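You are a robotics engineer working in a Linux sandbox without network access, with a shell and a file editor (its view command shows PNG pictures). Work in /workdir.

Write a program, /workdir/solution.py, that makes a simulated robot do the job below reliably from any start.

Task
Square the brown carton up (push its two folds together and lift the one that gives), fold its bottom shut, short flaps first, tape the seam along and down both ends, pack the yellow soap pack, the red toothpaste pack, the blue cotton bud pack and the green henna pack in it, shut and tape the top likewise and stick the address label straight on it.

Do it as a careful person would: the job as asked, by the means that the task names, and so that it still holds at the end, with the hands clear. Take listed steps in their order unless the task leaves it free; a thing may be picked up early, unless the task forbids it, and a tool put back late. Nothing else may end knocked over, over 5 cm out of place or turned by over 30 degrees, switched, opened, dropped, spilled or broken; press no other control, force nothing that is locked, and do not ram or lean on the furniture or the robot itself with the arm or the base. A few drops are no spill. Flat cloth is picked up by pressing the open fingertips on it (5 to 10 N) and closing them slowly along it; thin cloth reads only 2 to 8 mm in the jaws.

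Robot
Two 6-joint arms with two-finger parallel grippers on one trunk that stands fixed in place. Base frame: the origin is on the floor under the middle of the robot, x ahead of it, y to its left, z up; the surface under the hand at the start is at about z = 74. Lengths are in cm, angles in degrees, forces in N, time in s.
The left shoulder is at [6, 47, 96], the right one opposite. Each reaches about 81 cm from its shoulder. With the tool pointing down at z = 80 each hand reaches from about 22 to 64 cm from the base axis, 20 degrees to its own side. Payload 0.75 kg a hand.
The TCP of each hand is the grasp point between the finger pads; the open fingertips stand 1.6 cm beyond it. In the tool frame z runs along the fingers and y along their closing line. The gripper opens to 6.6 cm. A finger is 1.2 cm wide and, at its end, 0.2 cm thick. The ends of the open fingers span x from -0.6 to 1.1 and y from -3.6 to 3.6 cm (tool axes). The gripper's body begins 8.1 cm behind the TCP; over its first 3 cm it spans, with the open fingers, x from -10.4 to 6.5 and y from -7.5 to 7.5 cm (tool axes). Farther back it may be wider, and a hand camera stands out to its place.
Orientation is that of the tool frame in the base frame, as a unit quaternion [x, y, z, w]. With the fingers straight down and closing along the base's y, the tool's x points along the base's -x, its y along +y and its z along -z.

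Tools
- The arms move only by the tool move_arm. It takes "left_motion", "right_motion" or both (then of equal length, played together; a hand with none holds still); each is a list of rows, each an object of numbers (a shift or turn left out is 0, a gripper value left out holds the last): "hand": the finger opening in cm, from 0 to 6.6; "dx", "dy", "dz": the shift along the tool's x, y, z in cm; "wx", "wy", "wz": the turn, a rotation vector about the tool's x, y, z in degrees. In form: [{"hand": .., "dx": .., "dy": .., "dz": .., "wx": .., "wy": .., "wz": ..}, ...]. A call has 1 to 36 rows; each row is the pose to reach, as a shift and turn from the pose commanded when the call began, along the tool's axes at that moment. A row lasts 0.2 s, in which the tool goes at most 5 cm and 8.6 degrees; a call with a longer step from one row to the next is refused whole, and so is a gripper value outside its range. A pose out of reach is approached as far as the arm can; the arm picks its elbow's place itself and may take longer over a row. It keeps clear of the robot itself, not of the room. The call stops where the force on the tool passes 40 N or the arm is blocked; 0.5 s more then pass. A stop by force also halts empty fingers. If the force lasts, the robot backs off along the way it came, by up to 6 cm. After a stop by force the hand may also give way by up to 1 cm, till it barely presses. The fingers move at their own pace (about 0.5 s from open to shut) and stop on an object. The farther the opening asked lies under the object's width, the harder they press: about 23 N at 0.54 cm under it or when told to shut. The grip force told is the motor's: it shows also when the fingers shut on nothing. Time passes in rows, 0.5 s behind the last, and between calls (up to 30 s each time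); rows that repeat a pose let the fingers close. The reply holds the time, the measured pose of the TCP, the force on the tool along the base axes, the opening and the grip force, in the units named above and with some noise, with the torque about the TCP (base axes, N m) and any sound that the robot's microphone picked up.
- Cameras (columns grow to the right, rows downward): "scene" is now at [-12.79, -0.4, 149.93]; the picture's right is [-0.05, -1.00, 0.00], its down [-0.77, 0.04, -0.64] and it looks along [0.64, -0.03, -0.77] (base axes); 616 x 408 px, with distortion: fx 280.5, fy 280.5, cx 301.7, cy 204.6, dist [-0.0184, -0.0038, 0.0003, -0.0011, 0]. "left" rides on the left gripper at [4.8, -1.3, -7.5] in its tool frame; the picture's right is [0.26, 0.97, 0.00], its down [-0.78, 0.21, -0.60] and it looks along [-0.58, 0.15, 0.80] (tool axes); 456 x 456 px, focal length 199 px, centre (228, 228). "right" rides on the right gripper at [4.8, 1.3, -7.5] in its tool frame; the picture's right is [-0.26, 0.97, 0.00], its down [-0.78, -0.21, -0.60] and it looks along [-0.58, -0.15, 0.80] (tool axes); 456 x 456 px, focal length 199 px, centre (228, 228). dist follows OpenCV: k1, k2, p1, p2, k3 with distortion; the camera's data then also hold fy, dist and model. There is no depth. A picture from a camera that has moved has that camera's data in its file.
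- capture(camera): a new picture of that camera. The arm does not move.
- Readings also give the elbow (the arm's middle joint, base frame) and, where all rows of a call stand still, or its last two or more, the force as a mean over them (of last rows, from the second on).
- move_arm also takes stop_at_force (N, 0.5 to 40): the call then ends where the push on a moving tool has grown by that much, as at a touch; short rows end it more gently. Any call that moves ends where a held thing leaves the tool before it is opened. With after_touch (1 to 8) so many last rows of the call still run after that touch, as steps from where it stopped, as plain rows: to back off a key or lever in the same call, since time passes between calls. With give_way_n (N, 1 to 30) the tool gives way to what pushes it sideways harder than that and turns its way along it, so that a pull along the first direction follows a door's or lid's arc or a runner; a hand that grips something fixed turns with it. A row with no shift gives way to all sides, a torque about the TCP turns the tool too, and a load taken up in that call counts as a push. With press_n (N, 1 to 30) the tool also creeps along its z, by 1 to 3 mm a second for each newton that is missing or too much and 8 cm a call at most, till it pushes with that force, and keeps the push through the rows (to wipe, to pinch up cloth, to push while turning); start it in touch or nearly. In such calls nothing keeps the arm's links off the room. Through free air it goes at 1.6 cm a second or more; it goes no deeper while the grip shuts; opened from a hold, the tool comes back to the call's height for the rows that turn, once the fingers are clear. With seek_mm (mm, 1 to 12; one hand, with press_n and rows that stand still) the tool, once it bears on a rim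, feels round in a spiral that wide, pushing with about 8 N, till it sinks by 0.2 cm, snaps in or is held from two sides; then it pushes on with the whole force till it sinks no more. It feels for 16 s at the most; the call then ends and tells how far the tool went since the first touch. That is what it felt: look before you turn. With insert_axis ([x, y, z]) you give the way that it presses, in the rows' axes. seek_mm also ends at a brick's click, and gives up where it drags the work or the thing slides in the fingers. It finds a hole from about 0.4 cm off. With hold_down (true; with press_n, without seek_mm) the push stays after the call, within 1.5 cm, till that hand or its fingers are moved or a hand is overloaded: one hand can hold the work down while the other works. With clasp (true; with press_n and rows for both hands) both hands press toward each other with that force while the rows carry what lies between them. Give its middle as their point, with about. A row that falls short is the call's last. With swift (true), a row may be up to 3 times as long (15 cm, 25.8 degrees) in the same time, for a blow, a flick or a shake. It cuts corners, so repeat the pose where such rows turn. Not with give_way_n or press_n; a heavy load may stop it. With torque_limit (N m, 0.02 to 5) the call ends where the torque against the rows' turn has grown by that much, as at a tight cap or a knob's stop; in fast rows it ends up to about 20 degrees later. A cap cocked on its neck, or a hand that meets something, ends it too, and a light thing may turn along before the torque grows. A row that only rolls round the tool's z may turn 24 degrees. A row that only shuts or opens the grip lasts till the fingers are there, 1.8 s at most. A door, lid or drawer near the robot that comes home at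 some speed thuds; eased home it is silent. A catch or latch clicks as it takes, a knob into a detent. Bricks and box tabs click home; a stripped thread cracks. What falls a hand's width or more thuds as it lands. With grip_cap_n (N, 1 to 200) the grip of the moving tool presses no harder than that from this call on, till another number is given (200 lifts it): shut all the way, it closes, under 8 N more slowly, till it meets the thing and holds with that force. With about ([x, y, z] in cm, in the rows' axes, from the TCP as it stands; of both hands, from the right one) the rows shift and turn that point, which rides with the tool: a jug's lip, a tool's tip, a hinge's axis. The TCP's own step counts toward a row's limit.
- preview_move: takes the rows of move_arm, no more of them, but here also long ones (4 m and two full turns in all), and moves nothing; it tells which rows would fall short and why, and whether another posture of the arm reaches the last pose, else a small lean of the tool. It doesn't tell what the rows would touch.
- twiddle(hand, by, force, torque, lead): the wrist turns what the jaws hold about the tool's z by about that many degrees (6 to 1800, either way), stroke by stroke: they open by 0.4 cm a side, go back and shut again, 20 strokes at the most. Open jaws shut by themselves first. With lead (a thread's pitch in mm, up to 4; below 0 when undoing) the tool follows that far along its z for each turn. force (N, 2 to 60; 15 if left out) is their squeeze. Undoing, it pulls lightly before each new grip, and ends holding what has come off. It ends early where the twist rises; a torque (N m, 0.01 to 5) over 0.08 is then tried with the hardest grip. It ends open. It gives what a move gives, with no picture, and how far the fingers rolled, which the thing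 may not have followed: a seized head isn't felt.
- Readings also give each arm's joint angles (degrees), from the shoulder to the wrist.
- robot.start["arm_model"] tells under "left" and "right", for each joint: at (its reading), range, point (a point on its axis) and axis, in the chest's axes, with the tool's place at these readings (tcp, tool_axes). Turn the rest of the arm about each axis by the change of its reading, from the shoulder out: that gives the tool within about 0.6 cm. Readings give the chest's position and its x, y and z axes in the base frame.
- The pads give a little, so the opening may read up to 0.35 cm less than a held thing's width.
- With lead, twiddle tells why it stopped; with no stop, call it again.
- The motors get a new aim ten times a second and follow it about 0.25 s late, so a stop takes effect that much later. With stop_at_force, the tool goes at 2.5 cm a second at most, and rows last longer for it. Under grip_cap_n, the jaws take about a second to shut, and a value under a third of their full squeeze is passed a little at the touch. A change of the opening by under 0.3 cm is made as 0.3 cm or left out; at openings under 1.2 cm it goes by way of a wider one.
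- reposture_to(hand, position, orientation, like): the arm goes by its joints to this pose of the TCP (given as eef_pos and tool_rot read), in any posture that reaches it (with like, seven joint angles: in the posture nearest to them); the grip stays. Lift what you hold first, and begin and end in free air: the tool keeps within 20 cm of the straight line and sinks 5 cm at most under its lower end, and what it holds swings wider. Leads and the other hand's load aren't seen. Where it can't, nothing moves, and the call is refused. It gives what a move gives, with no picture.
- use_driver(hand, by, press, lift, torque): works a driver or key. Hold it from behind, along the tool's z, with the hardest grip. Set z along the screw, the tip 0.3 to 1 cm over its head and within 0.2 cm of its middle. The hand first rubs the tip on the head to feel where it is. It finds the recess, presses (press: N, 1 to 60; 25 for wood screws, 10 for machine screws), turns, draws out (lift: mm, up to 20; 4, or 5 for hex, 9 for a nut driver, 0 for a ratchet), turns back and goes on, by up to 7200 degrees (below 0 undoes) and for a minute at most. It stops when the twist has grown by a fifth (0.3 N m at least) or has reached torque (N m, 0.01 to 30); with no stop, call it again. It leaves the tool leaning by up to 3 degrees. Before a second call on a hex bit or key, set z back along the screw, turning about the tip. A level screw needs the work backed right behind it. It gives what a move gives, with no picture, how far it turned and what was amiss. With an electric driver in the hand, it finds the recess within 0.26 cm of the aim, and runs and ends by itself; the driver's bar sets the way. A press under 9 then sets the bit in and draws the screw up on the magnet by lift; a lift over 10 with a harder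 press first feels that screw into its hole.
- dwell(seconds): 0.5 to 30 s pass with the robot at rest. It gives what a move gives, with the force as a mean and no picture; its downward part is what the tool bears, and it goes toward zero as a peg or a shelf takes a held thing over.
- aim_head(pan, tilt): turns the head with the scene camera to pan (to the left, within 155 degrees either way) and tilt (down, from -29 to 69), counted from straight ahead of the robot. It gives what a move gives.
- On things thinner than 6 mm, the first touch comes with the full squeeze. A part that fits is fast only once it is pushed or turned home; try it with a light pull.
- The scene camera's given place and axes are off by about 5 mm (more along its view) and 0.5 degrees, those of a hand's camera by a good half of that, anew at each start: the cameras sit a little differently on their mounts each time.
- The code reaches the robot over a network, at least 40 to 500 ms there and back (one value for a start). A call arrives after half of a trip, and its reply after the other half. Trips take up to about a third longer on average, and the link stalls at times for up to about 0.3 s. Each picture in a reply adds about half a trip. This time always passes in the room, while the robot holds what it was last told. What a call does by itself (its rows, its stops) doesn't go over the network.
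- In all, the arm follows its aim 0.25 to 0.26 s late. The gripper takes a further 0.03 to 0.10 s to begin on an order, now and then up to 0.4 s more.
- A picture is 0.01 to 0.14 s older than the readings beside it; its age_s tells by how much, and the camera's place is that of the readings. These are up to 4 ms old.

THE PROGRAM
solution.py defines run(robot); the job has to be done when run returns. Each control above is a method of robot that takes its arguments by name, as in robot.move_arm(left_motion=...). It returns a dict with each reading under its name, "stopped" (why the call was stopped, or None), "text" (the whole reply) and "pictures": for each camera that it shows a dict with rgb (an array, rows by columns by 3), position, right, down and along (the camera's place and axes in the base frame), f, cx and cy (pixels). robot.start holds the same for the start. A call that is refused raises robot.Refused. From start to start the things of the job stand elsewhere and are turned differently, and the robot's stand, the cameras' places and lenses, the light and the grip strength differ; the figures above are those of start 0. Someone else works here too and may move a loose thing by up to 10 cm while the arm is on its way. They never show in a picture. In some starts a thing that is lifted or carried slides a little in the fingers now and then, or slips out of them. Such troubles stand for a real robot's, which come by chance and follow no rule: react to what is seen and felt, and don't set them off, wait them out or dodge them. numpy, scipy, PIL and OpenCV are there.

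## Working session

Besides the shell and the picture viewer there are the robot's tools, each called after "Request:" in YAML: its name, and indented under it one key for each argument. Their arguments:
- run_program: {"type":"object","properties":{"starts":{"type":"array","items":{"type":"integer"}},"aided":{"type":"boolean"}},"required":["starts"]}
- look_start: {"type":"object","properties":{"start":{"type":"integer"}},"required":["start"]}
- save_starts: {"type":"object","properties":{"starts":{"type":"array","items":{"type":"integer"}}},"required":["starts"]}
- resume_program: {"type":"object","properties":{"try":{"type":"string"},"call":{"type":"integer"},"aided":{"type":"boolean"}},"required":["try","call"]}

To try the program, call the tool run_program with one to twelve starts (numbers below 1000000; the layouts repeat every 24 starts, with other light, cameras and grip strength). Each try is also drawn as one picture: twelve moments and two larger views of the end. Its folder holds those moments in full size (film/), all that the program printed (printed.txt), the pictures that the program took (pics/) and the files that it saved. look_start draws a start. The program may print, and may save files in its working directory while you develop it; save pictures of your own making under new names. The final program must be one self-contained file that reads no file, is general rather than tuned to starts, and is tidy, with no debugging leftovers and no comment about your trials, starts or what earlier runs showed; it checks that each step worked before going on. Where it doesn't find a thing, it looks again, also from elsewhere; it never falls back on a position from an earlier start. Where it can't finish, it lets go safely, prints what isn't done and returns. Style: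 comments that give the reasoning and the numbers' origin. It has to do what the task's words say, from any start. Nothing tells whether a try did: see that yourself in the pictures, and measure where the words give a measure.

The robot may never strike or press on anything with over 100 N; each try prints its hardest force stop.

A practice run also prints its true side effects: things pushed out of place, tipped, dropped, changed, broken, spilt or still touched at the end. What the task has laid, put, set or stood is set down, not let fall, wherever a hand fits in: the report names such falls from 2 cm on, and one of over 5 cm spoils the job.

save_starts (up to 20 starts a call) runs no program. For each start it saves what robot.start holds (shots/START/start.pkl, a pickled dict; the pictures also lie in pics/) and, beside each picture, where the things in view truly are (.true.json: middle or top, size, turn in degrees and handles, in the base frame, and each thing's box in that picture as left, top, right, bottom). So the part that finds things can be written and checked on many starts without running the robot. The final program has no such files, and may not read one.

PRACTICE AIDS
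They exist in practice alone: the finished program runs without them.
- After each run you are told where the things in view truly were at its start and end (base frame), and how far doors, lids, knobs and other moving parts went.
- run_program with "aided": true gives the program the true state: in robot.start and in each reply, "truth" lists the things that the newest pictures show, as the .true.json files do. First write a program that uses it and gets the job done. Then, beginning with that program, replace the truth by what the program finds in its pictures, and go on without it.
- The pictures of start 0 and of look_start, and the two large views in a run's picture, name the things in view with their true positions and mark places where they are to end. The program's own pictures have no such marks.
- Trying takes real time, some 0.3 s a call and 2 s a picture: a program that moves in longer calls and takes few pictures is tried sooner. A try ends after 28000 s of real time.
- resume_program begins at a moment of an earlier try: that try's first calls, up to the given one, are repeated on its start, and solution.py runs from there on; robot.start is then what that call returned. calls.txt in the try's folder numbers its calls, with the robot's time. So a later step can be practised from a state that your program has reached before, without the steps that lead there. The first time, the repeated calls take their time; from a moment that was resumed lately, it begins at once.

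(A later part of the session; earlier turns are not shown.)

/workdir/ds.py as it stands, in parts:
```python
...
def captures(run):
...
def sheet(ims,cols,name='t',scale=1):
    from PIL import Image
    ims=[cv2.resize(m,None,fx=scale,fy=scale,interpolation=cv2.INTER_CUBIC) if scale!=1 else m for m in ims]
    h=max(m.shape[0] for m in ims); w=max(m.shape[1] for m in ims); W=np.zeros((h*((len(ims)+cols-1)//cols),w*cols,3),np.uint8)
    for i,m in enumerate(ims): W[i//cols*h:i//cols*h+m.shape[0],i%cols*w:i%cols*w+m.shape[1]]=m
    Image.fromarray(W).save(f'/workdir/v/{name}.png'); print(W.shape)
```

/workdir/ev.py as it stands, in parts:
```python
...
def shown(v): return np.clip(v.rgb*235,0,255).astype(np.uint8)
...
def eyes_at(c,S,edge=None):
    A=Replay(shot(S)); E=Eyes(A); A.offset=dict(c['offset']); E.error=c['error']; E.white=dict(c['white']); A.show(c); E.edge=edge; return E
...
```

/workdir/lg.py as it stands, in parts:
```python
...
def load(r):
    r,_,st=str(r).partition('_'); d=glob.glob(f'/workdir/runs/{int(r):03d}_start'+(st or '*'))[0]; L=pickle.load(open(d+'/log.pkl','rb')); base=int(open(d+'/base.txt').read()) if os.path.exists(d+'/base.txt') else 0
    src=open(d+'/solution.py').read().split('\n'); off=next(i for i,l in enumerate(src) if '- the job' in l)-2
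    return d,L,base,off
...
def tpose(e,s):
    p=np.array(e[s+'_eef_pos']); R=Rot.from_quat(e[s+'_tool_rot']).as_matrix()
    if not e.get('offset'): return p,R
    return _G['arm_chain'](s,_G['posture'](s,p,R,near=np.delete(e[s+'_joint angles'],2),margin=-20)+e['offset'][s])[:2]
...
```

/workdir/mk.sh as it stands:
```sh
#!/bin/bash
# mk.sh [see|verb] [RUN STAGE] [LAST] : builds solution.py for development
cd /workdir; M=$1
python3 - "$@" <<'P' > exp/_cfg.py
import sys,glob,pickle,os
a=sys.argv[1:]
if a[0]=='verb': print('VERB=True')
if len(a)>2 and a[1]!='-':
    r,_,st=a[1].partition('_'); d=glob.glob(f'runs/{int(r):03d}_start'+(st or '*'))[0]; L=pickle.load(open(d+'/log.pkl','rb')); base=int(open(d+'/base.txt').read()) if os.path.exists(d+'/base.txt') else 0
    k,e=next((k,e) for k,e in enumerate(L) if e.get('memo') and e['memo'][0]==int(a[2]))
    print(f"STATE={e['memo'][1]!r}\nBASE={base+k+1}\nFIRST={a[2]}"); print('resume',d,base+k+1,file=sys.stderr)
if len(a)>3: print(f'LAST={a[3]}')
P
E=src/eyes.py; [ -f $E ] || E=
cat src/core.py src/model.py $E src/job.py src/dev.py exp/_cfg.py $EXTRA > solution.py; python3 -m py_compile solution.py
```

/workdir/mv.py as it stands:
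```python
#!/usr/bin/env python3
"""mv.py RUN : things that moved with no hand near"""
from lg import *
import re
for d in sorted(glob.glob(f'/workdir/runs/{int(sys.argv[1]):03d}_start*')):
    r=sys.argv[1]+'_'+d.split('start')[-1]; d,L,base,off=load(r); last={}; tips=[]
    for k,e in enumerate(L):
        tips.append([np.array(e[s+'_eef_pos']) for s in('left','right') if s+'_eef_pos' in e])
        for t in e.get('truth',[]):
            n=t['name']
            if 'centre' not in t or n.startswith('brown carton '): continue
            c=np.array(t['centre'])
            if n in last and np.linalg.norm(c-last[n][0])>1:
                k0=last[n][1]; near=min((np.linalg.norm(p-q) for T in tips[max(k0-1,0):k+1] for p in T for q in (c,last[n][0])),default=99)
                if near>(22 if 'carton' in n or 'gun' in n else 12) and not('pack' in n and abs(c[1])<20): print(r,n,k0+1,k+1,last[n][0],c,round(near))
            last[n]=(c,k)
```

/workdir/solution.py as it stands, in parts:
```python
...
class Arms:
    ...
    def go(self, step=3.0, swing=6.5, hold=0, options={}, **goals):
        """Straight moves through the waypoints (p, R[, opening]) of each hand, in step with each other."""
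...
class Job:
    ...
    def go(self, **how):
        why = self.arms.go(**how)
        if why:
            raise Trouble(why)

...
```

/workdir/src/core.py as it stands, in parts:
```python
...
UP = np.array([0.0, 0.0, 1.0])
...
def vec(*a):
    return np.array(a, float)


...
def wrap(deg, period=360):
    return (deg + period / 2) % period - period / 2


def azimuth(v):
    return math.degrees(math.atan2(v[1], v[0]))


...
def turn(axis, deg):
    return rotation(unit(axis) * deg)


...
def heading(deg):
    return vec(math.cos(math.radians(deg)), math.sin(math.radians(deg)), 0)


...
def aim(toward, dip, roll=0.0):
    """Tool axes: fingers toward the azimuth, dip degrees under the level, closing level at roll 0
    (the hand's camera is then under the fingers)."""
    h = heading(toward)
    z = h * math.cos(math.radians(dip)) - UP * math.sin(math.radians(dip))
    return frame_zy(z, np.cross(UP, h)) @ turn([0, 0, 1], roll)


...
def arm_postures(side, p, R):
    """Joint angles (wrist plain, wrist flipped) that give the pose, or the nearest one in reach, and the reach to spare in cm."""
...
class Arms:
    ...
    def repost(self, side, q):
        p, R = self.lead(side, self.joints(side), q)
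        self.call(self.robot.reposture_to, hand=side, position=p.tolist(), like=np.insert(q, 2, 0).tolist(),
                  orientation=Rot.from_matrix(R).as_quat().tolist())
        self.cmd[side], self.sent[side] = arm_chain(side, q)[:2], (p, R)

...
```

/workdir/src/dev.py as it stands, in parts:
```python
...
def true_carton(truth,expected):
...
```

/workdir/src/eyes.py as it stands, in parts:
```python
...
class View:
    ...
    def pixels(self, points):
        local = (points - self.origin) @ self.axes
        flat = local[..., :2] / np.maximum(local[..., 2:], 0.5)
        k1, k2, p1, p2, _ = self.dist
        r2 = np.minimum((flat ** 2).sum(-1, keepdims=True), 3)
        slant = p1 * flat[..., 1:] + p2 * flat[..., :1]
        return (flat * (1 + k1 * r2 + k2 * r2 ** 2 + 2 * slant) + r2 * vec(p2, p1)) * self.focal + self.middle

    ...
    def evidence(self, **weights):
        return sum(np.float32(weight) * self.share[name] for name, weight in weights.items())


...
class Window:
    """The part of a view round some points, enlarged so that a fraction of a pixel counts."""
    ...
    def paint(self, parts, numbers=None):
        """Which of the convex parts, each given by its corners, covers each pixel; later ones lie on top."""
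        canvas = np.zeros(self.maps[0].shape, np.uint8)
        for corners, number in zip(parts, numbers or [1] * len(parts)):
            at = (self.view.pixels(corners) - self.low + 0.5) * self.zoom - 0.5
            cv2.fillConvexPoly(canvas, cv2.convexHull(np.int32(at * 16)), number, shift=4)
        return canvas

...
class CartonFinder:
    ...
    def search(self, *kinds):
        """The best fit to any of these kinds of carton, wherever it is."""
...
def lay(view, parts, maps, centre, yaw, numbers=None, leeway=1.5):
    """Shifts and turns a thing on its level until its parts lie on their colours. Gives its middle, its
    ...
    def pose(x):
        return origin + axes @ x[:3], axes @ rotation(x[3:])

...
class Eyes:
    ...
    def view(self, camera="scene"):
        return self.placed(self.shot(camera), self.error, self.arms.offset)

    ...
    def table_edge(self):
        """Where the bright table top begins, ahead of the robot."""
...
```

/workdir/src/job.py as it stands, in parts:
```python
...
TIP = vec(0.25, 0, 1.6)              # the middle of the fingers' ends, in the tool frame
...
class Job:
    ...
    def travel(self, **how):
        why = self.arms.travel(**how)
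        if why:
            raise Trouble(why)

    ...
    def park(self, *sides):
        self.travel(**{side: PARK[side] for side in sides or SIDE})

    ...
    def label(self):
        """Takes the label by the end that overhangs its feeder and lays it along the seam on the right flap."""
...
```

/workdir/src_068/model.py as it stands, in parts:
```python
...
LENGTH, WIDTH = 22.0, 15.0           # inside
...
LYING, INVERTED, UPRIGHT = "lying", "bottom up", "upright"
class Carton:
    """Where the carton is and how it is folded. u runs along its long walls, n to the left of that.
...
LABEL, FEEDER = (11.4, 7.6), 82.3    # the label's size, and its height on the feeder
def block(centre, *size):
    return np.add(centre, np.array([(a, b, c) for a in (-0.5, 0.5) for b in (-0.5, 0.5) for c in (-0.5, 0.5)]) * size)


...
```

View /workdir/v/t.png

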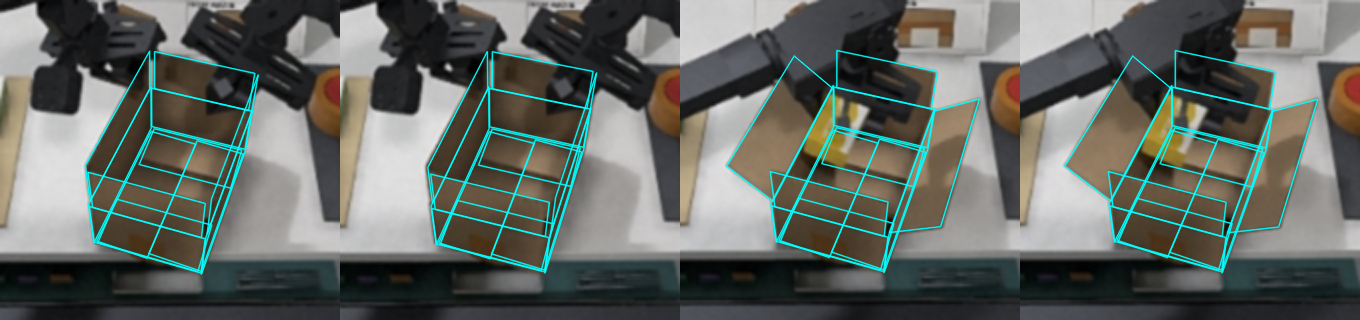

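```bash
cd /workdir && python3 lg.py 71_10 246 257 l toothp | cut -c1-230
```

```text
246 approach:121  l[43.  35.8 80. ]e[ 0.1 -0.1  0.1]o6.6 C[36.6, -10.5, 79.0]y159t90 toothp[42.6, 35.8, 76.4]y0.0t0
247 pack:-71 left C[36.6, -10.5, 79.0]y159t90 toothp[42.6, 35.8, 76.4]y0.0t0
248 approach:124  l[43.1 35.8 79. ]e[ 0.1 -0.1  0.1]o6.6 C[36.6, -10.5, 79.0]y159t90 toothp[42.6, 35.8, 76.4]y0.0t0
249 approach:125  l[43.  36.1 78.9]e[ 0.   0.1 -0. ]o6.6 C[36.6, -10.5, 79.0]y159t90 toothp[42.6, 35.8, 76.4]y0.0t0
250 take_pac:720  l[42.9 36.  75.9]e[-0.   0.1  0. ]o6.6 C[36.6, -10.5, 79.0]y159t90 toothp[42.6, 35.8, 76.4]y0.0t0
251 take_pac:721  l[42.9 36.  75.8]e[-0.1  0.1 -0.1]o3.6 C[36.6, -10.5, 79.0]y159t90 toothp[42.6, 35.9, 76.4]y0.0t0
252 take_pac:724  l[42.7 36.  91.9]e[-0.2  0.  -0.5]o3.6 C[36.6, -10.5, 79.0]y159t90 toothp[42.4, 35.8, 92.5]y1.0t1
253 carton:-116 scene C[36.6, -10.5, 79.0]y159t90 toothp[42.4, 35.8, 92.5]y1.0t1
254 step:751  l[35.6 -4.1 92.2]e[ 0.   0.2 -0.2]o3.6 C[39.0, -16.5, 79.0]y173t90 toothp[35.4, -4.1, 92.6]y-21.0t10
255 still_th:-102 scene C[39.0, -16.5, 79.0]y173t90 toothp[35.4, -4.2, 92.6]y-21.0t10
256 withdraw:160  l[35.6 -4.1 92.1]e[ 0.   0.  -0.1]o3.6 r[ 40.1 -46.6 102.4]e[0. 0. 0.]o0.0 C[39.0, -16.5, 79.0]y173t90 toothp[35.4, -4.1, 92.5]y-21.0t10
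257 put_pack:733  l[42.9 36.1 78.9]e[-0.1  0.1  0.1]o3.6 C[39.0, -16.5, 79.0]y173t90 toothp[42.6, 35.9, 79.5]y0.0t2
```

```bash
cd /workdir && python3 lg.py 71_16 44 123 a | grep -E "capture|scene|overbend" | cut -c1-200; python3 lg.py 71_12 44 135 a | grep -E "lift_fol|scene" | cut -c1-200 | awk 'NR<=16 || (NR>20 && NR<32) || NR>36'
```

```text
46 still_th:-102 scene 
51 carton:-116 scene 
53 still_th:-102 scene 
73 carton:-116 scene 
75 still_th:-102 scene 
80 carton:-116 scene 
82 still_th:-102 scene 
103 carton:-116 scene 
104 overbend:325  l[41.1 17.6 86.2]e[-0.6 -0.4 -0.1]o0.0 r[ 39.4 -24.7  87.1]e[-0.7  0.4  0.1]o6.0 lw24
105 still_th:-102 scene lw24
106 overbend:327  l[42.1 16.1 75. ]e[ 0.5  0.1 -0.1]o0.0 r[ 41.1 -18.7  78.9]e[0.7 0.4 0.5]o6.0 lw24
107 overbend:333  l[42.  15.8 75. ]e[ 0.7  0.4 -0.1]o0.0 r[ 41.5 -16.1  81.3]e[ 1.  -0.4  0.1]o4.0 lw32
108 overbend:333  l[42.  13.8 75.2]e[ 1.1  0.9 -0. ]o0.0 r[ 41.1 -15.3  84.7]e[ 0.8 -0.2  0. ]o4.1 lw48
109 overbend:333  l[42.2 10.6 75.2]e[ 1.7  1.3 -0.1]o0.0 r[ 40.7 -15.4  87.3]e[ 0.8 -0.2  0.3]o4.3 lw65
110 overbend:333  l[41.6  6.9 75.1]e[ 1.5  1.1 -0.3]o0.0 r[ 40.4 -15.8  88.4]e[ 0.9 -0.3  0.3]o4.4 lw82
111 overbend:333  l[41.3  4.5 74.9]e[ 1.4  1.  -0.4]o0.0 r[ 40.3 -15.5  88.3]e[ 1.1 -0.6  0.6]o4.1 lw96
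112 overbend:333  l[42.3  5.7 74.8]e[ 2.5  2.2 -0.6]o0.0 r[ 41.1 -13.8  88. ]e[ 1.6 -0.5  1.6]o4.3 lw103
113 overbend:334 dwell lw104
114 overbend:336  l[42.8 18.2 90. ]e[ 0.1  0.4 -0.8]o0.0 lw107
115 overbend:340  r[ 41.  -11.7  87.1]e[0.9 0.5 1.1]o4.1 lw114
116 overbend:340  r[41.2 -9.5 86. ]e[0.6 0.2 0.6]o4.1 lw124
117 overbend:340  r[41.2 -5.6 84.4]e[0.8 0.2 1. ]o4.0 lw135
118 overbend:340  r[ 40.9 -10.   87.2]e[ 0.4  0.2 -0.1]o4.1 lw115
119 overbend:340  r[ 40.7 -15.5  88.6]e[0.2 0.3 0.1]o4.0 lw92
120 overbend:341  r[ 40.4 -23.9  94.6]e[ 0.2 -0.1  0.1]o4.0 lw91
121 overbend:342  l[ 40.6  46.3 102.5]e[0.2 0.3 0. ]o0.0 r[ 40.5 -46.4 102.8]e[-0.  -0.4  0.4]o4.0 
122 carton:-116 scene C[40.7, -5.6, 74.2]y-95t0 
46 still_th:-102 scene 
51 carton:-116 scene 
52 lift_fol:269  l[31.7 13.2 79.1]e[ 0.2  0.1 -0.1]o0.4 r[ 32.2 -25.6  79.9]e[0.1 0.7 0.2]o0.0 
53 still_th:-102 scene 
54 lift_fol:271  l[31.4 13.  74.7]e[-0.1 -0.1  0. ]o0.4 r[ 32.2 -26.2  75.1]e[0.  0.1 0. ]o0.0 
55 lift_fol:272  l[31.5 13.  74.7]e[ 0.  -0.1  0. ]o0.4 
56 lift_fol:274  l[31.6 13.2 74.2]e[ 0.4 -0.3  0.5]o0.4 r[ 32.3 -25.4  74.7]e[ 0.1 -0.   0. ]o0.0 
57 lift_fol:276  r[ 32.3 -24.7  74.8]e[ 0.2 -0.1  0.1]o0.0 
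58 lift_fol:277  r[ 32.3 -24.7  74.7]e[ 0.1 -0.  -0. ]o0.0 
59 lift_fol:277  r[ 32.4 -24.7  74.7]e[ 0.2 -0.   0. ]o0.0 
60 lift_fol:279  l[31.6 13.1 74.3]e[ 1.7  1.6 -0. ]o0.2 r[ 32.3 -24.6  74.7]e[ 1.1 -2.  -0.4]o0.0 
61 lift_fol:285  l[31.6 13.1 74.3]e[ 1.5  1.8 -0.3]o0.2 r[ 32.2 -24.6  75.6]e[ 0.7 -2.1 -0.7]o0.0 
62 lift_fol:285  l[31.6 13.2 74.3]e[ 1.4  1.7 -0.2]o0.2 r[ 32.3 -24.6  76.6]e[ 0.7 -2.  -0.7]o0.0 
63 lift_fol:285  l[31.5 13.2 74.2]e[ 1.   1.2 -0.1]o0.3 r[ 32.4 -24.3  78.2]e[ 0.5 -1.7 -0.5]o0.0 
64 lift_fol:285  l[31.6 13.3 74.2]e[0.7 0.7 0. ]o0.3 r[ 32.7 -24.   80.3]e[ 0.5 -1.7 -0.5]o0.0 
65 lift_fol:285  l[31.6 13.4 74.2]e[0.5 0.6 0.1]o0.3 r[ 33.6 -23.3  82.8]e[ 1.4 -2.9 -0.7]o0.0 
82 lift_fol:269  l[31.7 12.6 79.3]e[ 0.1 -0.2  0.1]o0.5 r[ 32.2 -26.1  79.8]e[-0.1  0.6  0.2]o0.0 
83 still_th:-102 scene 
84 lift_fol:271  l[31.8 12.6 74.8]e[ 0.2 -0.1  0.1]o0.5 r[ 32.1 -26.5  75. ]e[-0.3  0.1 -0. ]o0.0 
85 lift_fol:272  l[31.7 12.7 74.7]e[ 0.1 -0.  -0. ]o0.5 
86 lift_fol:273  r[ 32.4 -26.5  75. ]e[0.1 0.1 0. ]o0.0 
87 lift_fol:273  r[ 32.4 -26.8  74.9]e[ 0.  -0.1 -0.1]o0.0 
88 lift_fol:274  l[31.5 12.9 74.2]e[ 0.2 -0.2  0.5]o0.4 r[ 32.7 -26.   74.7]e[ 0.3 -0.2  0.1]o0.0 
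89 lift_fol:276  r[ 32.6 -25.1  74.7]e[ 0.3 -0.2  0.1]o0.0 
90 lift_fol:277  r[ 32.6 -24.9  74.6]e[ 0.3 -0.   0.1]o0.0 
91 lift_fol:277  r[ 32.2 -24.9  74.6]e[ 0. -0. -0.]o0.0 
92 lift_fol:279  l[31.5 12.9 74.2]e[ 1.9  2.  -0.2]o0.3 r[ 32.1 -24.8  74.6]e[ 1.  -2.2 -0.4]o0.0 
98 lift_fol:289  r[ 31.5 -24.7  74.5]e[-0.2 -0.6 -0.2]o0.0 
106 carton:-116 scene 
107 lift_fol:269  l[32.2 13.8 79. ]e[-0.4  0.1 -0.2]o0.4 r[ 30.8 -25.1  80. ]e[-0.   0.6  0.2]o0.0 
108 still_th:-102 scene 
109 lift_fol:271  l[32.8 13.5 74.8]e[ 0.1 -0.2  0.1]o0.4 r[ 30.5 -25.6  75.2]e[-0.3  0.  -0. ]o0.0 
110 lift_fol:272  l[33.  13.4 74.8]e[ 0.4 -0.3  0.1]o0.4 
111 lift_fol:272  l[32.8 13.7 74.7]e[ 0.2 -0.  -0. ]o0.4 
112 lift_fol:273  r[ 30.7 -25.7  75.1]e[-0.1  0.  -0.1]o0.0 
113 lift_fol:274  l[32.4 14.  74.2]e[0.1 0.  0.5]o0.3 r[ 31.2 -24.9  74.9]e[ 0.4 -0.1  0.1]o0.0 
114 lift_fol:276  r[ 31.1 -23.9  74.9]e[ 0.4 -0.2  0.1]o0.0 
115 lift_fol:277  r[ 31.1 -23.8  74.8]e[ 0.4 -0.1  0. ]o0.0 
116 lift_fol:277  r[ 31.1 -23.8  74.8]e[ 0.4 -0.   0. ]o0.0 
117 lift_fol:279  l[32.4 14.1 74.2]e[ 2.3  2.5 -0.2]o0.1 r[ 30.8 -23.6  74.9]e[ 1.1 -2.2 -0.5]o0.0 
118 lift_fol:285  l[32.4 14.1 74.2]e[ 2.2  2.6 -0.4]o0.1 r[ 30.4 -23.5  75.8]e[ 0.5 -2.4 -0.9]o0.0 lw5
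119 lift_fol:285  l[32.3 14.1 74.2]e[ 2.   2.4 -0.3]o0.1 r[ 30.5 -23.3  76.9]e[ 0.5 -2.2 -0.8]o0.0 lw10
120 lift_fol:285  l[32.3 14.2 74.2]e[ 1.4  1.6 -0.1]o0.1 r[ 30.6 -23.   78.4]e[ 0.3 -1.6 -0.7]o0.0 lw15
121 lift_fol:285  l[32.3 14.2 74.2]e[0.9 0.9 0.1]o0.2 r[ 30.7 -22.3  80.7]e[ 0.1 -1.1 -0.5]o0.0 lw25
122 lift_fol:285  l[32.3 14.2 74.1]e[0.7 0.7 0.1]o0.1 r[ 31.  -20.6  83.4]e[ 0.3 -1.4 -0.4]o0.0 lw37
123 lift_fol:285  l[32.4 14.4 74. ]e[0.6 0.6 0.1]o0.0 r[ 32.  -17.5  86.4]e[ 1.1 -1.9  0.3]o0.0 lw53
124 lift_fol:285  l[32.4 14.4 74.1]e[0.6 0.6 0.1]o0.0 r[ 32.3 -12.8  88.8]e[ 1.2 -0.7  1.3]o0.0 lw74
125 lift_fol:291 dwell lw75
126 lift_fol:292  l[32.3 14.4 74.2]e[-0.1  0.   0.1]o0.4 r[ 30.1 -21.2  87.3]e[-0.5 -0.1 -0.3]o0.0 lw26
127 lift_fol:293  l[32.3 18.7 87.9]e[-0.2  0.3 -0.3]o0.4 r[ 30.1 -24.4  95.2]e[-0.3 -0.3 -0.4]o0.0 lw26
128 lift_fol:295  l[ 40.   46.1 102.1]e[-0.4  0.1 -0.3]o0.4 r[ 40.1 -46.1 101.9]e[-0.3 -0.1 -0.5]o0.0 
129 carton:-116 scene C[34.4, 2.0, 74.2]y-96t0 
131 still_th:-102 scene C[34.4, 2.0, 74.2]y-96t0 lw26
```

```bash
cd /workdir && cat > lf.py <<'P'
#!/usr/bin/env python3
"""lf.py RUN... : lift_fold attempts"""
from lg import *
for R_ in sys.argv[1:]:
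  for d in sorted(glob.glob(f'/workdir/runs/{int(R_):03d}_start*')):
    r=R_+'_'+d.split('start')[-1]; d,L,base,off=load(r); src=open(d+'/solution.py').read().split('\n'); rows=[]
    for k,e in enumerate(L):
        f=next((l for n,l in e['stack'] if n=='lift_fold'),None)
        if not f or 'left_eef_pos' not in e: continue
        line=src[f-1]+src[f]
        T={t['name'][13:]:t for t in e.get('truth',[])}; lw=T['left wall']['now'] if 'left wall' in T else 180-T['back wall']['now'] if 'back wall' in T else np.nan
        tip=lambda s:(lambda p,R:p+R@[.25,0,1.6])(*tpose(e,s))
        if 'self.go(step=0.5' in src[f-1]:
            rows.append(f"{r} {k+1} l{tip('left')[2]-74:.2f} o{e['left_opening']:.2f} r{tip('right')[2]-74:.2f} x{tip('left')[0]:.0f}/{tip('right')[0]-tip('left')[0]:.1f} d{np.linalg.norm(tip('left')-tip('right')):.1f} F{e['left_force'][1]:.0f}/{e['right_force'][1]:.0f}: {lw:.1f}")
        elif 'self.go(step=1, swing=5' in src[f-1]: rows[-1]+=f" {lw:.1f}"
    print('\n'.join(rows))
P
python3 lf.py 70 71
```

```text
70_0 61 l0.66 o0.25 r0.73 x33/-1.3 d37.5 F19/-12: 2.0 6.0 9.5 13.3 13.4 36.7 51.6 72.4
70_15 61 l0.18 o0.22 r0.71 x32/-0.6 d37.5 F13/-13: 2.0 5.6 9.3 12.8 12.9 36.0 50.3 71.2
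70_2 63 l0.20 o0.21 r0.69 x32/0.6 d37.5 F16/-16: 2.0 5.6 9.8 15.8 16.5 37.4 51.8 72.9
70_6 63 l0.15 o0.25 r0.72 x31/0.6 d37.3 F10/-11: 2.1 7.5 11.1 14.3 14.3 37.7 53.2 72.5
70_9 60 l0.14 o0.27 r0.82 x35/0.6 d37.6 F16/-14: 2.0 4.5 9.3 15.2 15.7 37.3 54.9 72.6
71_0 62 l0.40 o0.30 r0.70 x33/-0.8 d37.5 F16/-12: 2.0 5.7 9.2 11.1 11.1 35.7 50.6 70.7
71_10 63 l0.16 o0.25 r0.67 x34/-0.3 d37.5 F8/-13: 2.0 4.1 8.4 11.9 11.9 34.8 50.4 69.6
71_11 62 l0.15 o0.26 r0.75 x31/-0.2 d37.4 F16/-12: 2.0 5.3 9.0 13.3 13.3 36.6 53.9 73.6
71_12 60 l0.28 o0.17 r0.68 x32/0.7 d37.7 F20/-18: 2.0 2.0 2.0 2.0 2.0 2.1
71_12 92 l0.24 o0.27 r0.57 x32/0.6 d37.7 F20/-22: 2.0 2.0 2.0 2.0 2.0 2.0
71_12 117 l0.16 o0.14 r0.90 x32/-1.6 d37.7 F13/-21: 2.0 5.4 9.7 15.3 25.1 37.4 53.4 74.3
71_13 60 l0.10 o0.19 r0.61 x32/0.4 d37.4 F20/-9: 2.0 5.4 9.0 12.3 12.4 35.9 50.6 71.8
71_16 61 l0.43 o0.49 r1.26 x37/0.5 d32.3 F5/-1: 2.0 2.0 2.0 2.0 2.0 2.0 2.0 2.0
71_16 91 l0.23 o0.17 r0.69 x38/1.2 d37.4 F20/-19: 2.1 4.7 8.6 14.3 23.6 36.6 53.9 71.6
71_5 60 l0.19 o0.24 r0.73 x35/-0.5 d37.3 F19/-11: 2.0 4.9 8.7 14.0 14.0 35.6 51.8 72.1
71_9 62 l0.17 o0.24 r0.80 x34/0.8 d37.6 F19/-15: 2.0 4.4 8.8 13.3 13.6 36.6 53.3 71.7
```

```bash
cd /workdir && python3 lg.py 71_16 45 62 lr | cut -c1-200; python3 - <<'P'
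from lg import *
for r,ks in (('71_16',(1,50,55,58,60,72,79)),('71_12',(50,58,59,116)),('70_0',(50,58,60))):
  d,L,base,off=load(r)
  for k in ks:
    T={t['name'][13:]:t for t in L[k].get('truth',[])}
    print(r,k+1,*[(n,T[n]['centre'],T[n].get('yaw')) for n in ('back wall','left wall') if n in T])
P
```

```text
45 slide_fl:247  l[49.7  8.9 79.9]e[ 0.3  0.6 -0.1]o5.0 r[ 45.6 -15.   80.1]e[ 0.2  0.5 -0. ]o5.0
46 still_th:-102 scene
47 slide_fl:249  l[49.3  8.4 75.1]e[ 0.2 -0.1  0.7]o4.9 r[ 44.9 -15.8  75.1]e[-0.2 -0.1  0.5]o4.9
48 slide_fl:252  l[41.8  8.8 75.1]e[1.3 0.3 0.7]o4.9 r[ 41.3 -15.8  75.2]e[ 0.7 -0.5  0.6]o5.0
49 slide_fl:253  l[41.9  9.1 83.3]e[ 0.1  0.3 -0.8]o5.0 r[ 41.3 -16.6  83.7]e[-0.  -0.7 -0.4]o5.0
50 slide_fl:254  l[ 40.6  46.  102.2]e[ 0.1 -0.  -0.2]o5.0 r[ 40.  -46.4 101.9]e[-0.4 -0.4 -0.5]o5.0
51 carton:-116 scene
52 lift_fol:269  l[39.1 15.8 79.5]e[ 0.  -0.5  0.3]o0.5 r[ 38.4 -22.7  79.8]e[-0.5  0.3  0.1]o0.0
53 still_th:-102 scene
54 lift_fol:271  l[39.2 16.5 74.8]e[0.1 0.2 0.1]o0.5 r[ 38.9 -22.8  75. ]e[ 0.   0.3 -0.1]o0.0
55 lift_fol:272  l[39.2 16.3 74.7]e[ 0.1  0.  -0. ]o0.5 r[ 38.9 -22.8  75. ]e[ 0.1  0.3 -0.1]o0.0
56 lift_fol:273  l[39.1 16.3 74.7]e[ 0. -0. -0.]o0.5 r[ 39.1 -22.9  74.9]e[ 0.2  0.2 -0.2]o0.0
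57 lift_fol:273  l[39.1 16.3 74.7]e[ 0. -0. -0.]o0.5 r[ 38.6 -23.1  74.7]e[-0.2 -0.1 -0.4]o0.0
58 lift_fol:274  l[39.  16.4 74.2]e[ 0.3 -0.2  0.6]o0.4 r[ 39.2 -22.4  75.1]e[ 0.3 -0.2  0.4]o0.0
59 lift_fol:276  l[39.  16.5 74.2]e[ 0.3 -0.2  0.6]o0.4 r[ 39.1 -21.7  75.2]e[ 0.3 -0.4  0.4]o0.0
60 lift_fol:277  l[39.  16.5 74.2]e[ 0.3 -0.2  0.6]o0.4 r[ 38.9 -21.3  74.8]e[0.1 0.  0. ]o0.0
61 lift_fol:279  l[36.9 13.9 74.4]e[ 0.1 -0.   0.3]o0.5 r[ 37.4 -18.3  75.3]e[0.1 0.2 0.1]o0.0
62 lift_fol:285  l[34.7 11.8 74.3]e[-0.1  0.2 -0.4]o0.5 r[ 36.  -15.5  76.8]e[ 0.  -0.  -0.3]o0.0
71_16 2
71_16 51
71_16 56 ('back wall', [42.1, -10.5, 75.1], None) ('left wall', [42.2, 8.0, 74.8], None)
71_16 59 ('back wall', [42.1, -10.5, 75.1], None) ('left wall', [42.2, 8.0, 74.8], None)
71_16 61 ('back wall', [42.6, -12.1, 75.1], None) ('left wall', [41.8, 6.4, 74.9], None)
71_16 73 ('back wall', [43.4, -13.5, 75.1], None)
71_16 80
71_12 51 ('back wall', [34.8, -14.5, 75.1], None)
71_12 59 ('back wall', [34.8, -13.6, 75.1], None) ('left wall', [34.7, 4.9, 74.8], None)
71_12 60 ('back wall', [34.8, -13.6, 75.1], None) ('left wall', [34.7, 4.9, 74.8], None)
71_12 117 ('back wall', [33.5, -12.7, 75.1], None) ('left wall', [35.1, 5.7, 75.0], None)
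70_0 51 ('back wall', [34.4, -14.2, 75.1], None)
70_0 59 ('back wall', [34.4, -14.0, 75.1], None) ('left wall', [35.1, 4.5, 74.8], None)
70_0 61 ('back wall', [34.2, -13.9, 75.1], None) ('left wall', [35.0, 4.6, 74.8], None)
```

```bash
cd /workdir && cat > exp/x3.py <<'P'
import re
def run(robot):
    job=Job(robot); A=job.arms; job.park()
    def pv(p,R):
        p0,R0=A.sent['right']; sh,sw=R0.T@(p-p0),Rot.from_matrix(R0.T@R).as_rotvec(degrees=True)
        r=robot.preview_move(right_motion=[dict(zip(("dx","dy","dz","wx","wy","wz"),map(float,(*sh,*sw))))])
        t=r['text']; m=re.search(r'short by ([\d.]+)',t)
        return (('B' if 'body' in t else 'J' if 'joint' in t else 'P')+m.group(1)) if m else '.'
    R=aim(0,25,90); A.repost('right',arm_postures('right',vec(42,-47,91),R)[0][1])
    print('label: tip x; rows dip/az; cols y -44 -48 -52')
    for dip,az in ((20,0),(30,0),(42,0),(20,20),(20,35),(20,-20),(28,20)):
        R=turn(heading(90),dip)@aim(az,0,90)
        print(dip,az,' | '.join(f'{x}:'+' '.join(pv(vec(x,y,82.3)-R@TIP,R) for y in(-44,-48,-52)) for x in(30,32,34,36)))
    job.travel(right=(vec(44,-35,90),aim(0,48,180)))
    print('gun: tcp x; cols y -28 -36')
    for dip,az in ((38,0),(48,0),(58,0),(38,15),(48,15)):
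        R=aim(az,dip,180)
        print(dip,az,' | '.join(f'{x}:'+' '.join(pv(vec(x,y,77.2),R) for y in(-28,-36)) for x in(28,30,32,34,36,38)))
P
EXTRA=exp/x3.py ./mk.sh see
```

```text
(no output)
```

Request:
run_program:
  starts: [0]
  aided: true

```text
start 0: the program ran to its end; ended at 79 s after 147 calls; force stops 0; side effects: none; picture: runs/072_start0/film.png
truly, at the start (base frame, cm): brown carton middle [39.5, 2.9, 74.2], turned -87.0 degrees; yellow soap pack middle [30.3, 21.8, 76.4], turned 0.0 degrees; brown carton inside top [35.3, 2.7, 81.8], turned -87.0 degrees; red toothpaste pack middle [32.6, 30.8, 76.4], turned 0.0 degrees; blue cotton bud pack middle [47.8, 30.8, 76.6], turned 0.0 degrees; green henna pack middle [45.3, 21.8, 76.5], turned 0.0 degrees; address label middle [41.5, -48.3, 82.3], turned -94.0 degrees; beige parts board middle [38.8, 25.8, 74.4], turned -90.0 degrees; brown carton back bottom flap middle [31.6, -12.5, 75.1], turned to 0.0 degrees (shut 90.0, open 0.0); brown carton left wall middle [39.4, 6.4, 74.8], turned to 2.0 degrees (shut 90.0, open 0.0); brown carton front bottom flap middle [30.9, 2.5, 74.2], turned to 0.0 degrees (shut 90.0, open 0.0); brown carton left bottom flap middle [31.1, 6.0, 74.8], turned to 0.0 degrees (shut 90.0, open 0.0); brown carton left top flap middle [47.6, 6.8, 74.8], turned to 0.0 degrees (shut 90.0, open 0.0); brown carton back wall middle [40.2, -12.0, 75.1], turned to 178.0 degrees (shut 90.0, open 0.0); brown carton front top flap middle [48.2, 3.3, 74.2], turned to 0.0 degrees (shut 90.0, open 0.0); brown carton back top flap middle [48.9, -11.6, 75.1], turned to 0.0 degrees (shut 90.0, open 0.0)
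truly, at the end (base frame, cm): brown carton middle [39.5, 2.9, 74.2], turned -87.0 degrees; yellow soap pack middle [30.3, 21.8, 76.4], turned 0.0 degrees; brown carton inside top [35.3, 2.7, 81.8], turned -87.0 degrees; red toothpaste pack middle [32.6, 30.8, 76.4], turned 0.0 degrees; blue cotton bud pack middle [47.8, 30.8, 76.6], turned 0.0 degrees; green henna pack middle [45.3, 21.8, 76.5], turned 0.0 degrees; address label middle [41.5, -48.3, 82.3], turned -94.0 degrees; red tape gun middle [38.9, -34.2, 77.7], turned -4.0 degrees; black parts board middle [38.5, -41.1, 74.4], turned -94.0 degrees; label feeder middle [44.1, -48.5, 78.5], turned -94.0 degrees; brown carton right wall middle [40.4, -15.6, 74.4], turned to 2.0 degrees (shut 90.0, open 0.0); brown carton back wall middle [40.2, -12.0, 75.1], turned to 178.0 degrees (shut 90.0, open 0.0); brown carton right bottom flap middle [32.2, -15.9, 74.4], turned to -0.0 degrees (shut 90.0, open 0.0); brown carton back top flap middle [48.9, -11.6, 75.1], turned to 0.0 degrees (shut 90.0, open 0.0); brown carton back bottom flap middle [31.6, -12.5, 75.1], turned to 0.0 degrees (shut 90.0, open 0.0); yellow t-shirt middle [61.9, 46.2, 77.4], its own corners (two of the hem, then the upper outer ends) [[57.9, 44.0, 74.5], [61.6, 43.8, 74.6], [68.2, 38.3, 74.5], [61.7, 52.3, 77.8]], the middle of its top edge [66.5, 48.5, 74.6], 19% lying open
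truly, parts that move: brown carton back bottom flap turns from 90 (shut) to 0 (open) degrees: 0 at the start, 0 to 0 on the way, 0 at the end; brown carton left wall turns from 90 (shut) to 0 (open) degrees: 2 at the start, 2 to 2 on the way, 2 at the end; brown carton front bottom flap turns from 90 (shut) to 0 (open) degrees: 0 at the start, 0 to 0 on the way, 0 at the end; brown carton left bottom flap turns from 90 (shut) to 0 (open) degrees: 0 at the start, 0 to 0 on the way, 0 at the end; brown carton left top flap turns from 90 (shut) to 0 (open) degrees: 0 at the start, 0 to 0 on the way, 0 at the end; brown carton back wall turns from 90 (shut) to 0 (open) degrees: 178 at the start, 178 to 178 on the way, 178 at the end; brown carton front top flap turns from 90 (shut) to 0 (open) degrees: 0 at the start, 0 to 0 on the way, 0 at the end; brown carton back top flap turns from 90 (shut) to 0 (open) degrees: 0 at the start, 0 to 0 on the way, 0 at the end
label: tip x; rows dip/az; cols y -44 -48 -52
20 0 30:B5.6 B5.8 B6.2 | 32:B4.3 B4.5 B5.0 | 34:B3.0 B3.4 B3.6 | 36:B1.9 B2.2 B2.2
30 0 30:B3.4 B3.9 B3.8 | 32:B1.0 B1.7 B1.2 | 34:. . . | 36:. . .
42 0 30:B0.5 B0.6 B0.5 | 32:. . . | 34:. . . | 36:. . .
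20 20 30:B5.7 B5.8 B4.1 | 32:B4.5 B4.4 . | 34:B3.2 B2.9 . | 36:B1.9 B0.5 .
20 35 30:B5.1 . . | 32:B3.3 . . | 34:. . . | 36:. . .
20 -20 30:B5.0 B5.4 B5.6 | 32:B3.4 B4.2 B4.4 | 34:B1.1 B3.0 B3.1 | 36:. B1.5 B1.4
28 20 30:B3.5 B2.8 B1.5 | 32:B2.3 B1.0 . | 34:B1.0 . . | 36:. . .
gun: tcp x; cols y -28 -36
38 0 28:B8.2 B7.9 | 30:B5.8 B5.4 | 32:B3.2 J3.7 | 34:. J3.1 | 36:. J2.2 | 38:. J1.4
48 0 28:B8.2 B7.9 | 30:B5.8 B5.6 | 32:B3.2 B3.1 | 34:. . | 36:. . | 38:. .
58 0 28:B6.6 B6.4 | 30:B5.3 B5.1 | 32:B2.7 B2.6 | 34:. . | 36:. . | 38:. .
38 15 28:B8.2 B7.9 | 30:B5.8 J6.2 | 32:B3.1 J5.5 | 34:J2.1 J4.9 | 36:J1.2 J4.2 | 38:. J3.9
48 15 28:B8.2 B7.9 | 30:B5.8 B5.4 | 32:B3.0 B3.0 | 34:. J2.1 | 36:. J1.2 | 38:. .
```

```bash
cd /workdir
cat > exp/a5.py <<'P'
exec(open('/workdir/ev.py').read())
ims=[]
for run,S in (('71_9',9),('71_5',5),('71_12',12),('71_16',16),('69_8',8),('69_4',4),('69_7',7),('71_0',0),('71_11',11)):
    C=captures(run); place=None; o=[]
    for c in C:
        if c['who']=='table_edge': edge=eyes_at(c,S).table_edge()
        if 'label' not in c['stack'] or c['who']=='carton': continue
        E=eyes_at(c,S,edge); T=next((t for t in c['truth'] if t['name']=='address label'),None)
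        if c['stack'].count('label')>=2:
            place=E.label(place if c['cam']=='right' else None); o.append((c['cam'],place[0]-T['centre'],round(wrap(place[1]-T['yaw']-90),1)))
            if c['cam']=='right' and S in(9,5):
                v=E.view('right'); im=shown(v).copy(); q=v.pixels(place[0]+block(0,*LABEL,0)@turn(UP,place[1]).T); cv2.polylines(im,[cv2.convexHull(np.int32(q))],True,(0,255,255),1); ims.append(im)
        elif S in(9,5) and c['cam']=='right': ims.append(shown(E.view('right')))
    print(run,*o)
sheet(ims,4,scale=0.8)
P
python3 exp/a5.py
```

```text
71_9 ('scene', array([-0.1,  0. ,  0. ]), np.float64(-0.9)) ('right', array([0.2, 0.1, 0. ]), np.float64(-5.0))
71_5 ('scene', array([-0.4, -0.1,  0. ]), np.float64(-0.7)) ('right', array([-0.8, -0.8,  0. ]), np.float64(-0.2))
71_12 ('scene', array([-0.3,  0.8,  0. ]), np.float64(-0.8)) ('right', array([0.3, 0.2, 0. ]), np.float64(-0.2))
71_16 ('scene', array([-0.4, -0.4,  0. ]), np.float64(0.4)) ('right', array([-1. , -0.5,  0. ]), np.float64(1.0))
69_8 ('scene', array([0.1, 0.6, 0. ]), np.float64(0.5)) ('right', array([0.3, 0.1, 0. ]), np.float64(-0.0))
69_4 ('scene', array([-0.1,  0.2,  0. ]), np.float64(-0.2)) ('right', array([-0.5, -0.2,  0. ]), np.float64(-0.1))
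69_7 ('scene', array([-0.1,  0.5,  0. ]), np.float64(0.6)) ('right', array([-0.3,  0.4,  0. ]), np.float64(-0.3))
71_0 ('scene', array([ 0.6, -1.2,  0. ]), np.float64(0.1)) ('right', array([-0.2, -0.6,  0. ]), np.float64(-0.2))
71_11 ('scene', array([-0.6,  0.5,  0. ]), np.float64(-0.3)) ('right', array([-0.4,  0.2,  0. ]), np.float64(-0.3))
(365, 1460, 3)
```

View /workdir/v/t.png

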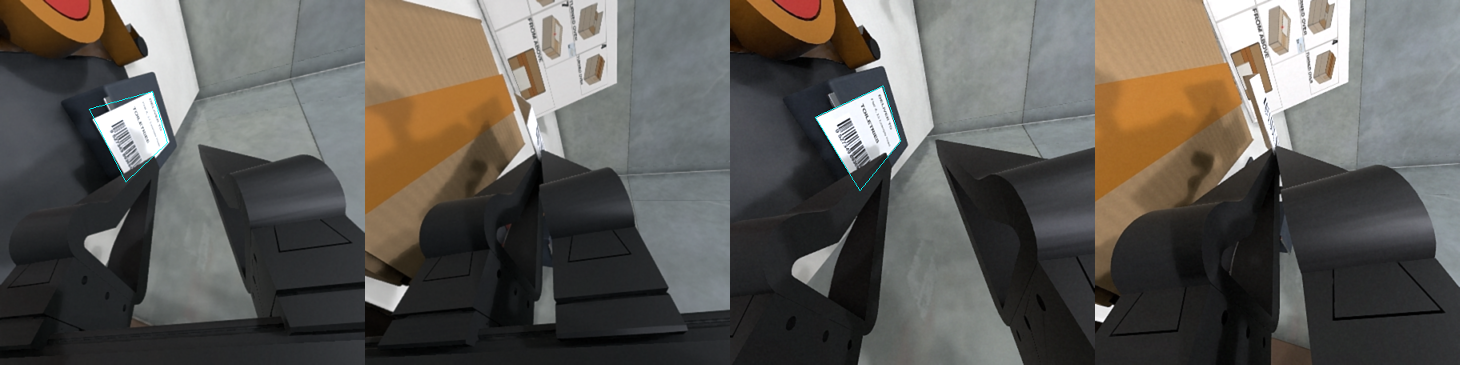

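```bash
cd /workdir && cat > exp/a6.py <<'P'
exec(open('/workdir/ev.py').read())
ims=[]
for run,S in (('71_9',9),('71_5',5),('71_12',12),('71_16',16)):
    C=captures(run)
    for c in C:
        if c['who']=='label' and c['stack'].count('label')==1 and c['cam']=='scene':
            E=eyes_at(c,S); v=E.view(); T=next((t for t in c['truth'] if t['name']=='address label'),None); p,R=E.arms.pose('right'); tip=p+R@TIP
            print(run,tip,T and (np.array(T['centre'])-tip,T.get('yaw'),T.get('tilt')))
            x,y=v.pixels(tip).astype(int); ims.append(shown(v)[y-55:y+45,x-55:x+55])
sheet(ims,4,scale=3)
P
python3 exp/a6.py
```

```text
71_9 [ 39.1 -11.2  92.7] (array([ 3.5, -0.5, -2.2]), -86.0, 31)
71_5 [ 39.4 -11.3  92.5] (array([ 4.1,  0.8, -2.1]), -91.0, 30)
71_12 [ 39.9 -11.1  93.1] (array([ 3.4,  0.2, -2.3]), -90.0, 31)
71_16 [ 39.7 -11.8  92.9] (array([ 4.3,  0.6, -2. ]), -93.0, 30)
(300, 1320, 3)
```

View /workdir/v/t.png

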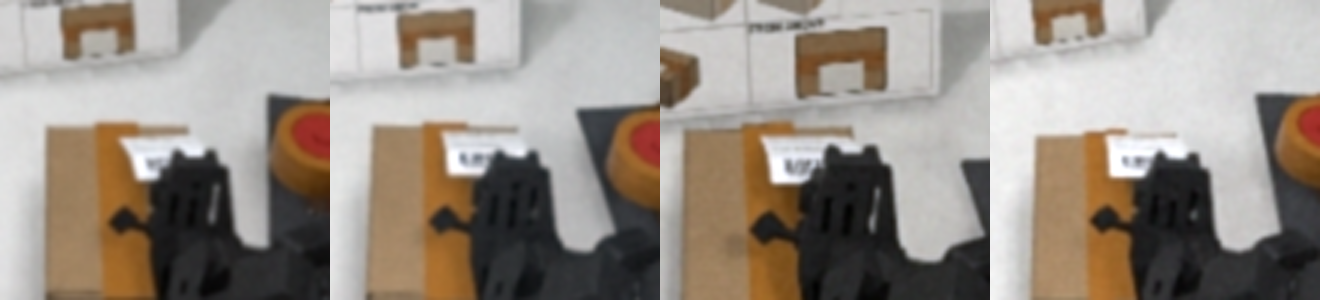

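```bash
cd /workdir && cat > exp/a6.py <<'P'
exec(open('/workdir/ev.py').read())
for run,S in (('71_9',9),('71_5',5),('71_12',12),('71_16',16),('69_8',8),('69_4',4),('69_7',7)):
    C=captures(run)
    for c in C:
        if c['who']=='label' and c['stack'].count('label')==1 and c['cam']=='scene':
            E=eyes_at(c,S); v=E.view(); T=next((t for t in c['truth'] if t['name']=='address label'),None); p,R=E.arms.pose('right'); tip=p+R@TIP
            box=true_carton(c['truth'],Carton(UPRIGHT,42,-8,0,flaps=(90,)*4))
            paper=v.evidence(white=1,card=-1,tape=-1,board=-1)*(v.bright>0.3)
            top=Window(v,box.top,9999,1,paper).paint([box.top+block(0,LENGTH,WIDTH,0)@turn(UP,box.yaw).T])
            yaw=azimuth(R[:,2]); centre=tip+3.8*heading(yaw)-2.15*UP
            r=lay(v,[block(0,*LABEL,0)@turn([0,1,0],30).T],[paper*top],centre,yaw,leeway=0.7)
            print(run,r[0]-T['centre'],round(r[1],1),T['yaw']+90,round(yaw,1),round(r[2],2))
P
python3 exp/a6.py
```

```text
71_9 [ 0.6 -0.1  0.1] 6.7 4.0 0.2 0.64
71_5 [ 0.2 -0.5 -0. ] 0.0 -1.0 -2.0 0.73
71_12 [-0.2  0.2  0.2] 3.3 0.0 0.0 0.67
71_16 [ 0.1 -0.4 -0.1] -1.1 -3.0 -3.0 0.74
69_8 [ 0.7  0.1 -0.2] 3.6 -1.0 -0.9 0.68
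69_4 [ 0.6 -0.1  0.1] -0.9 0.0 -0.2 0.75
69_7 [ 0.4  0.4 -0. ] 0.4 0.0 0.2 0.8
```

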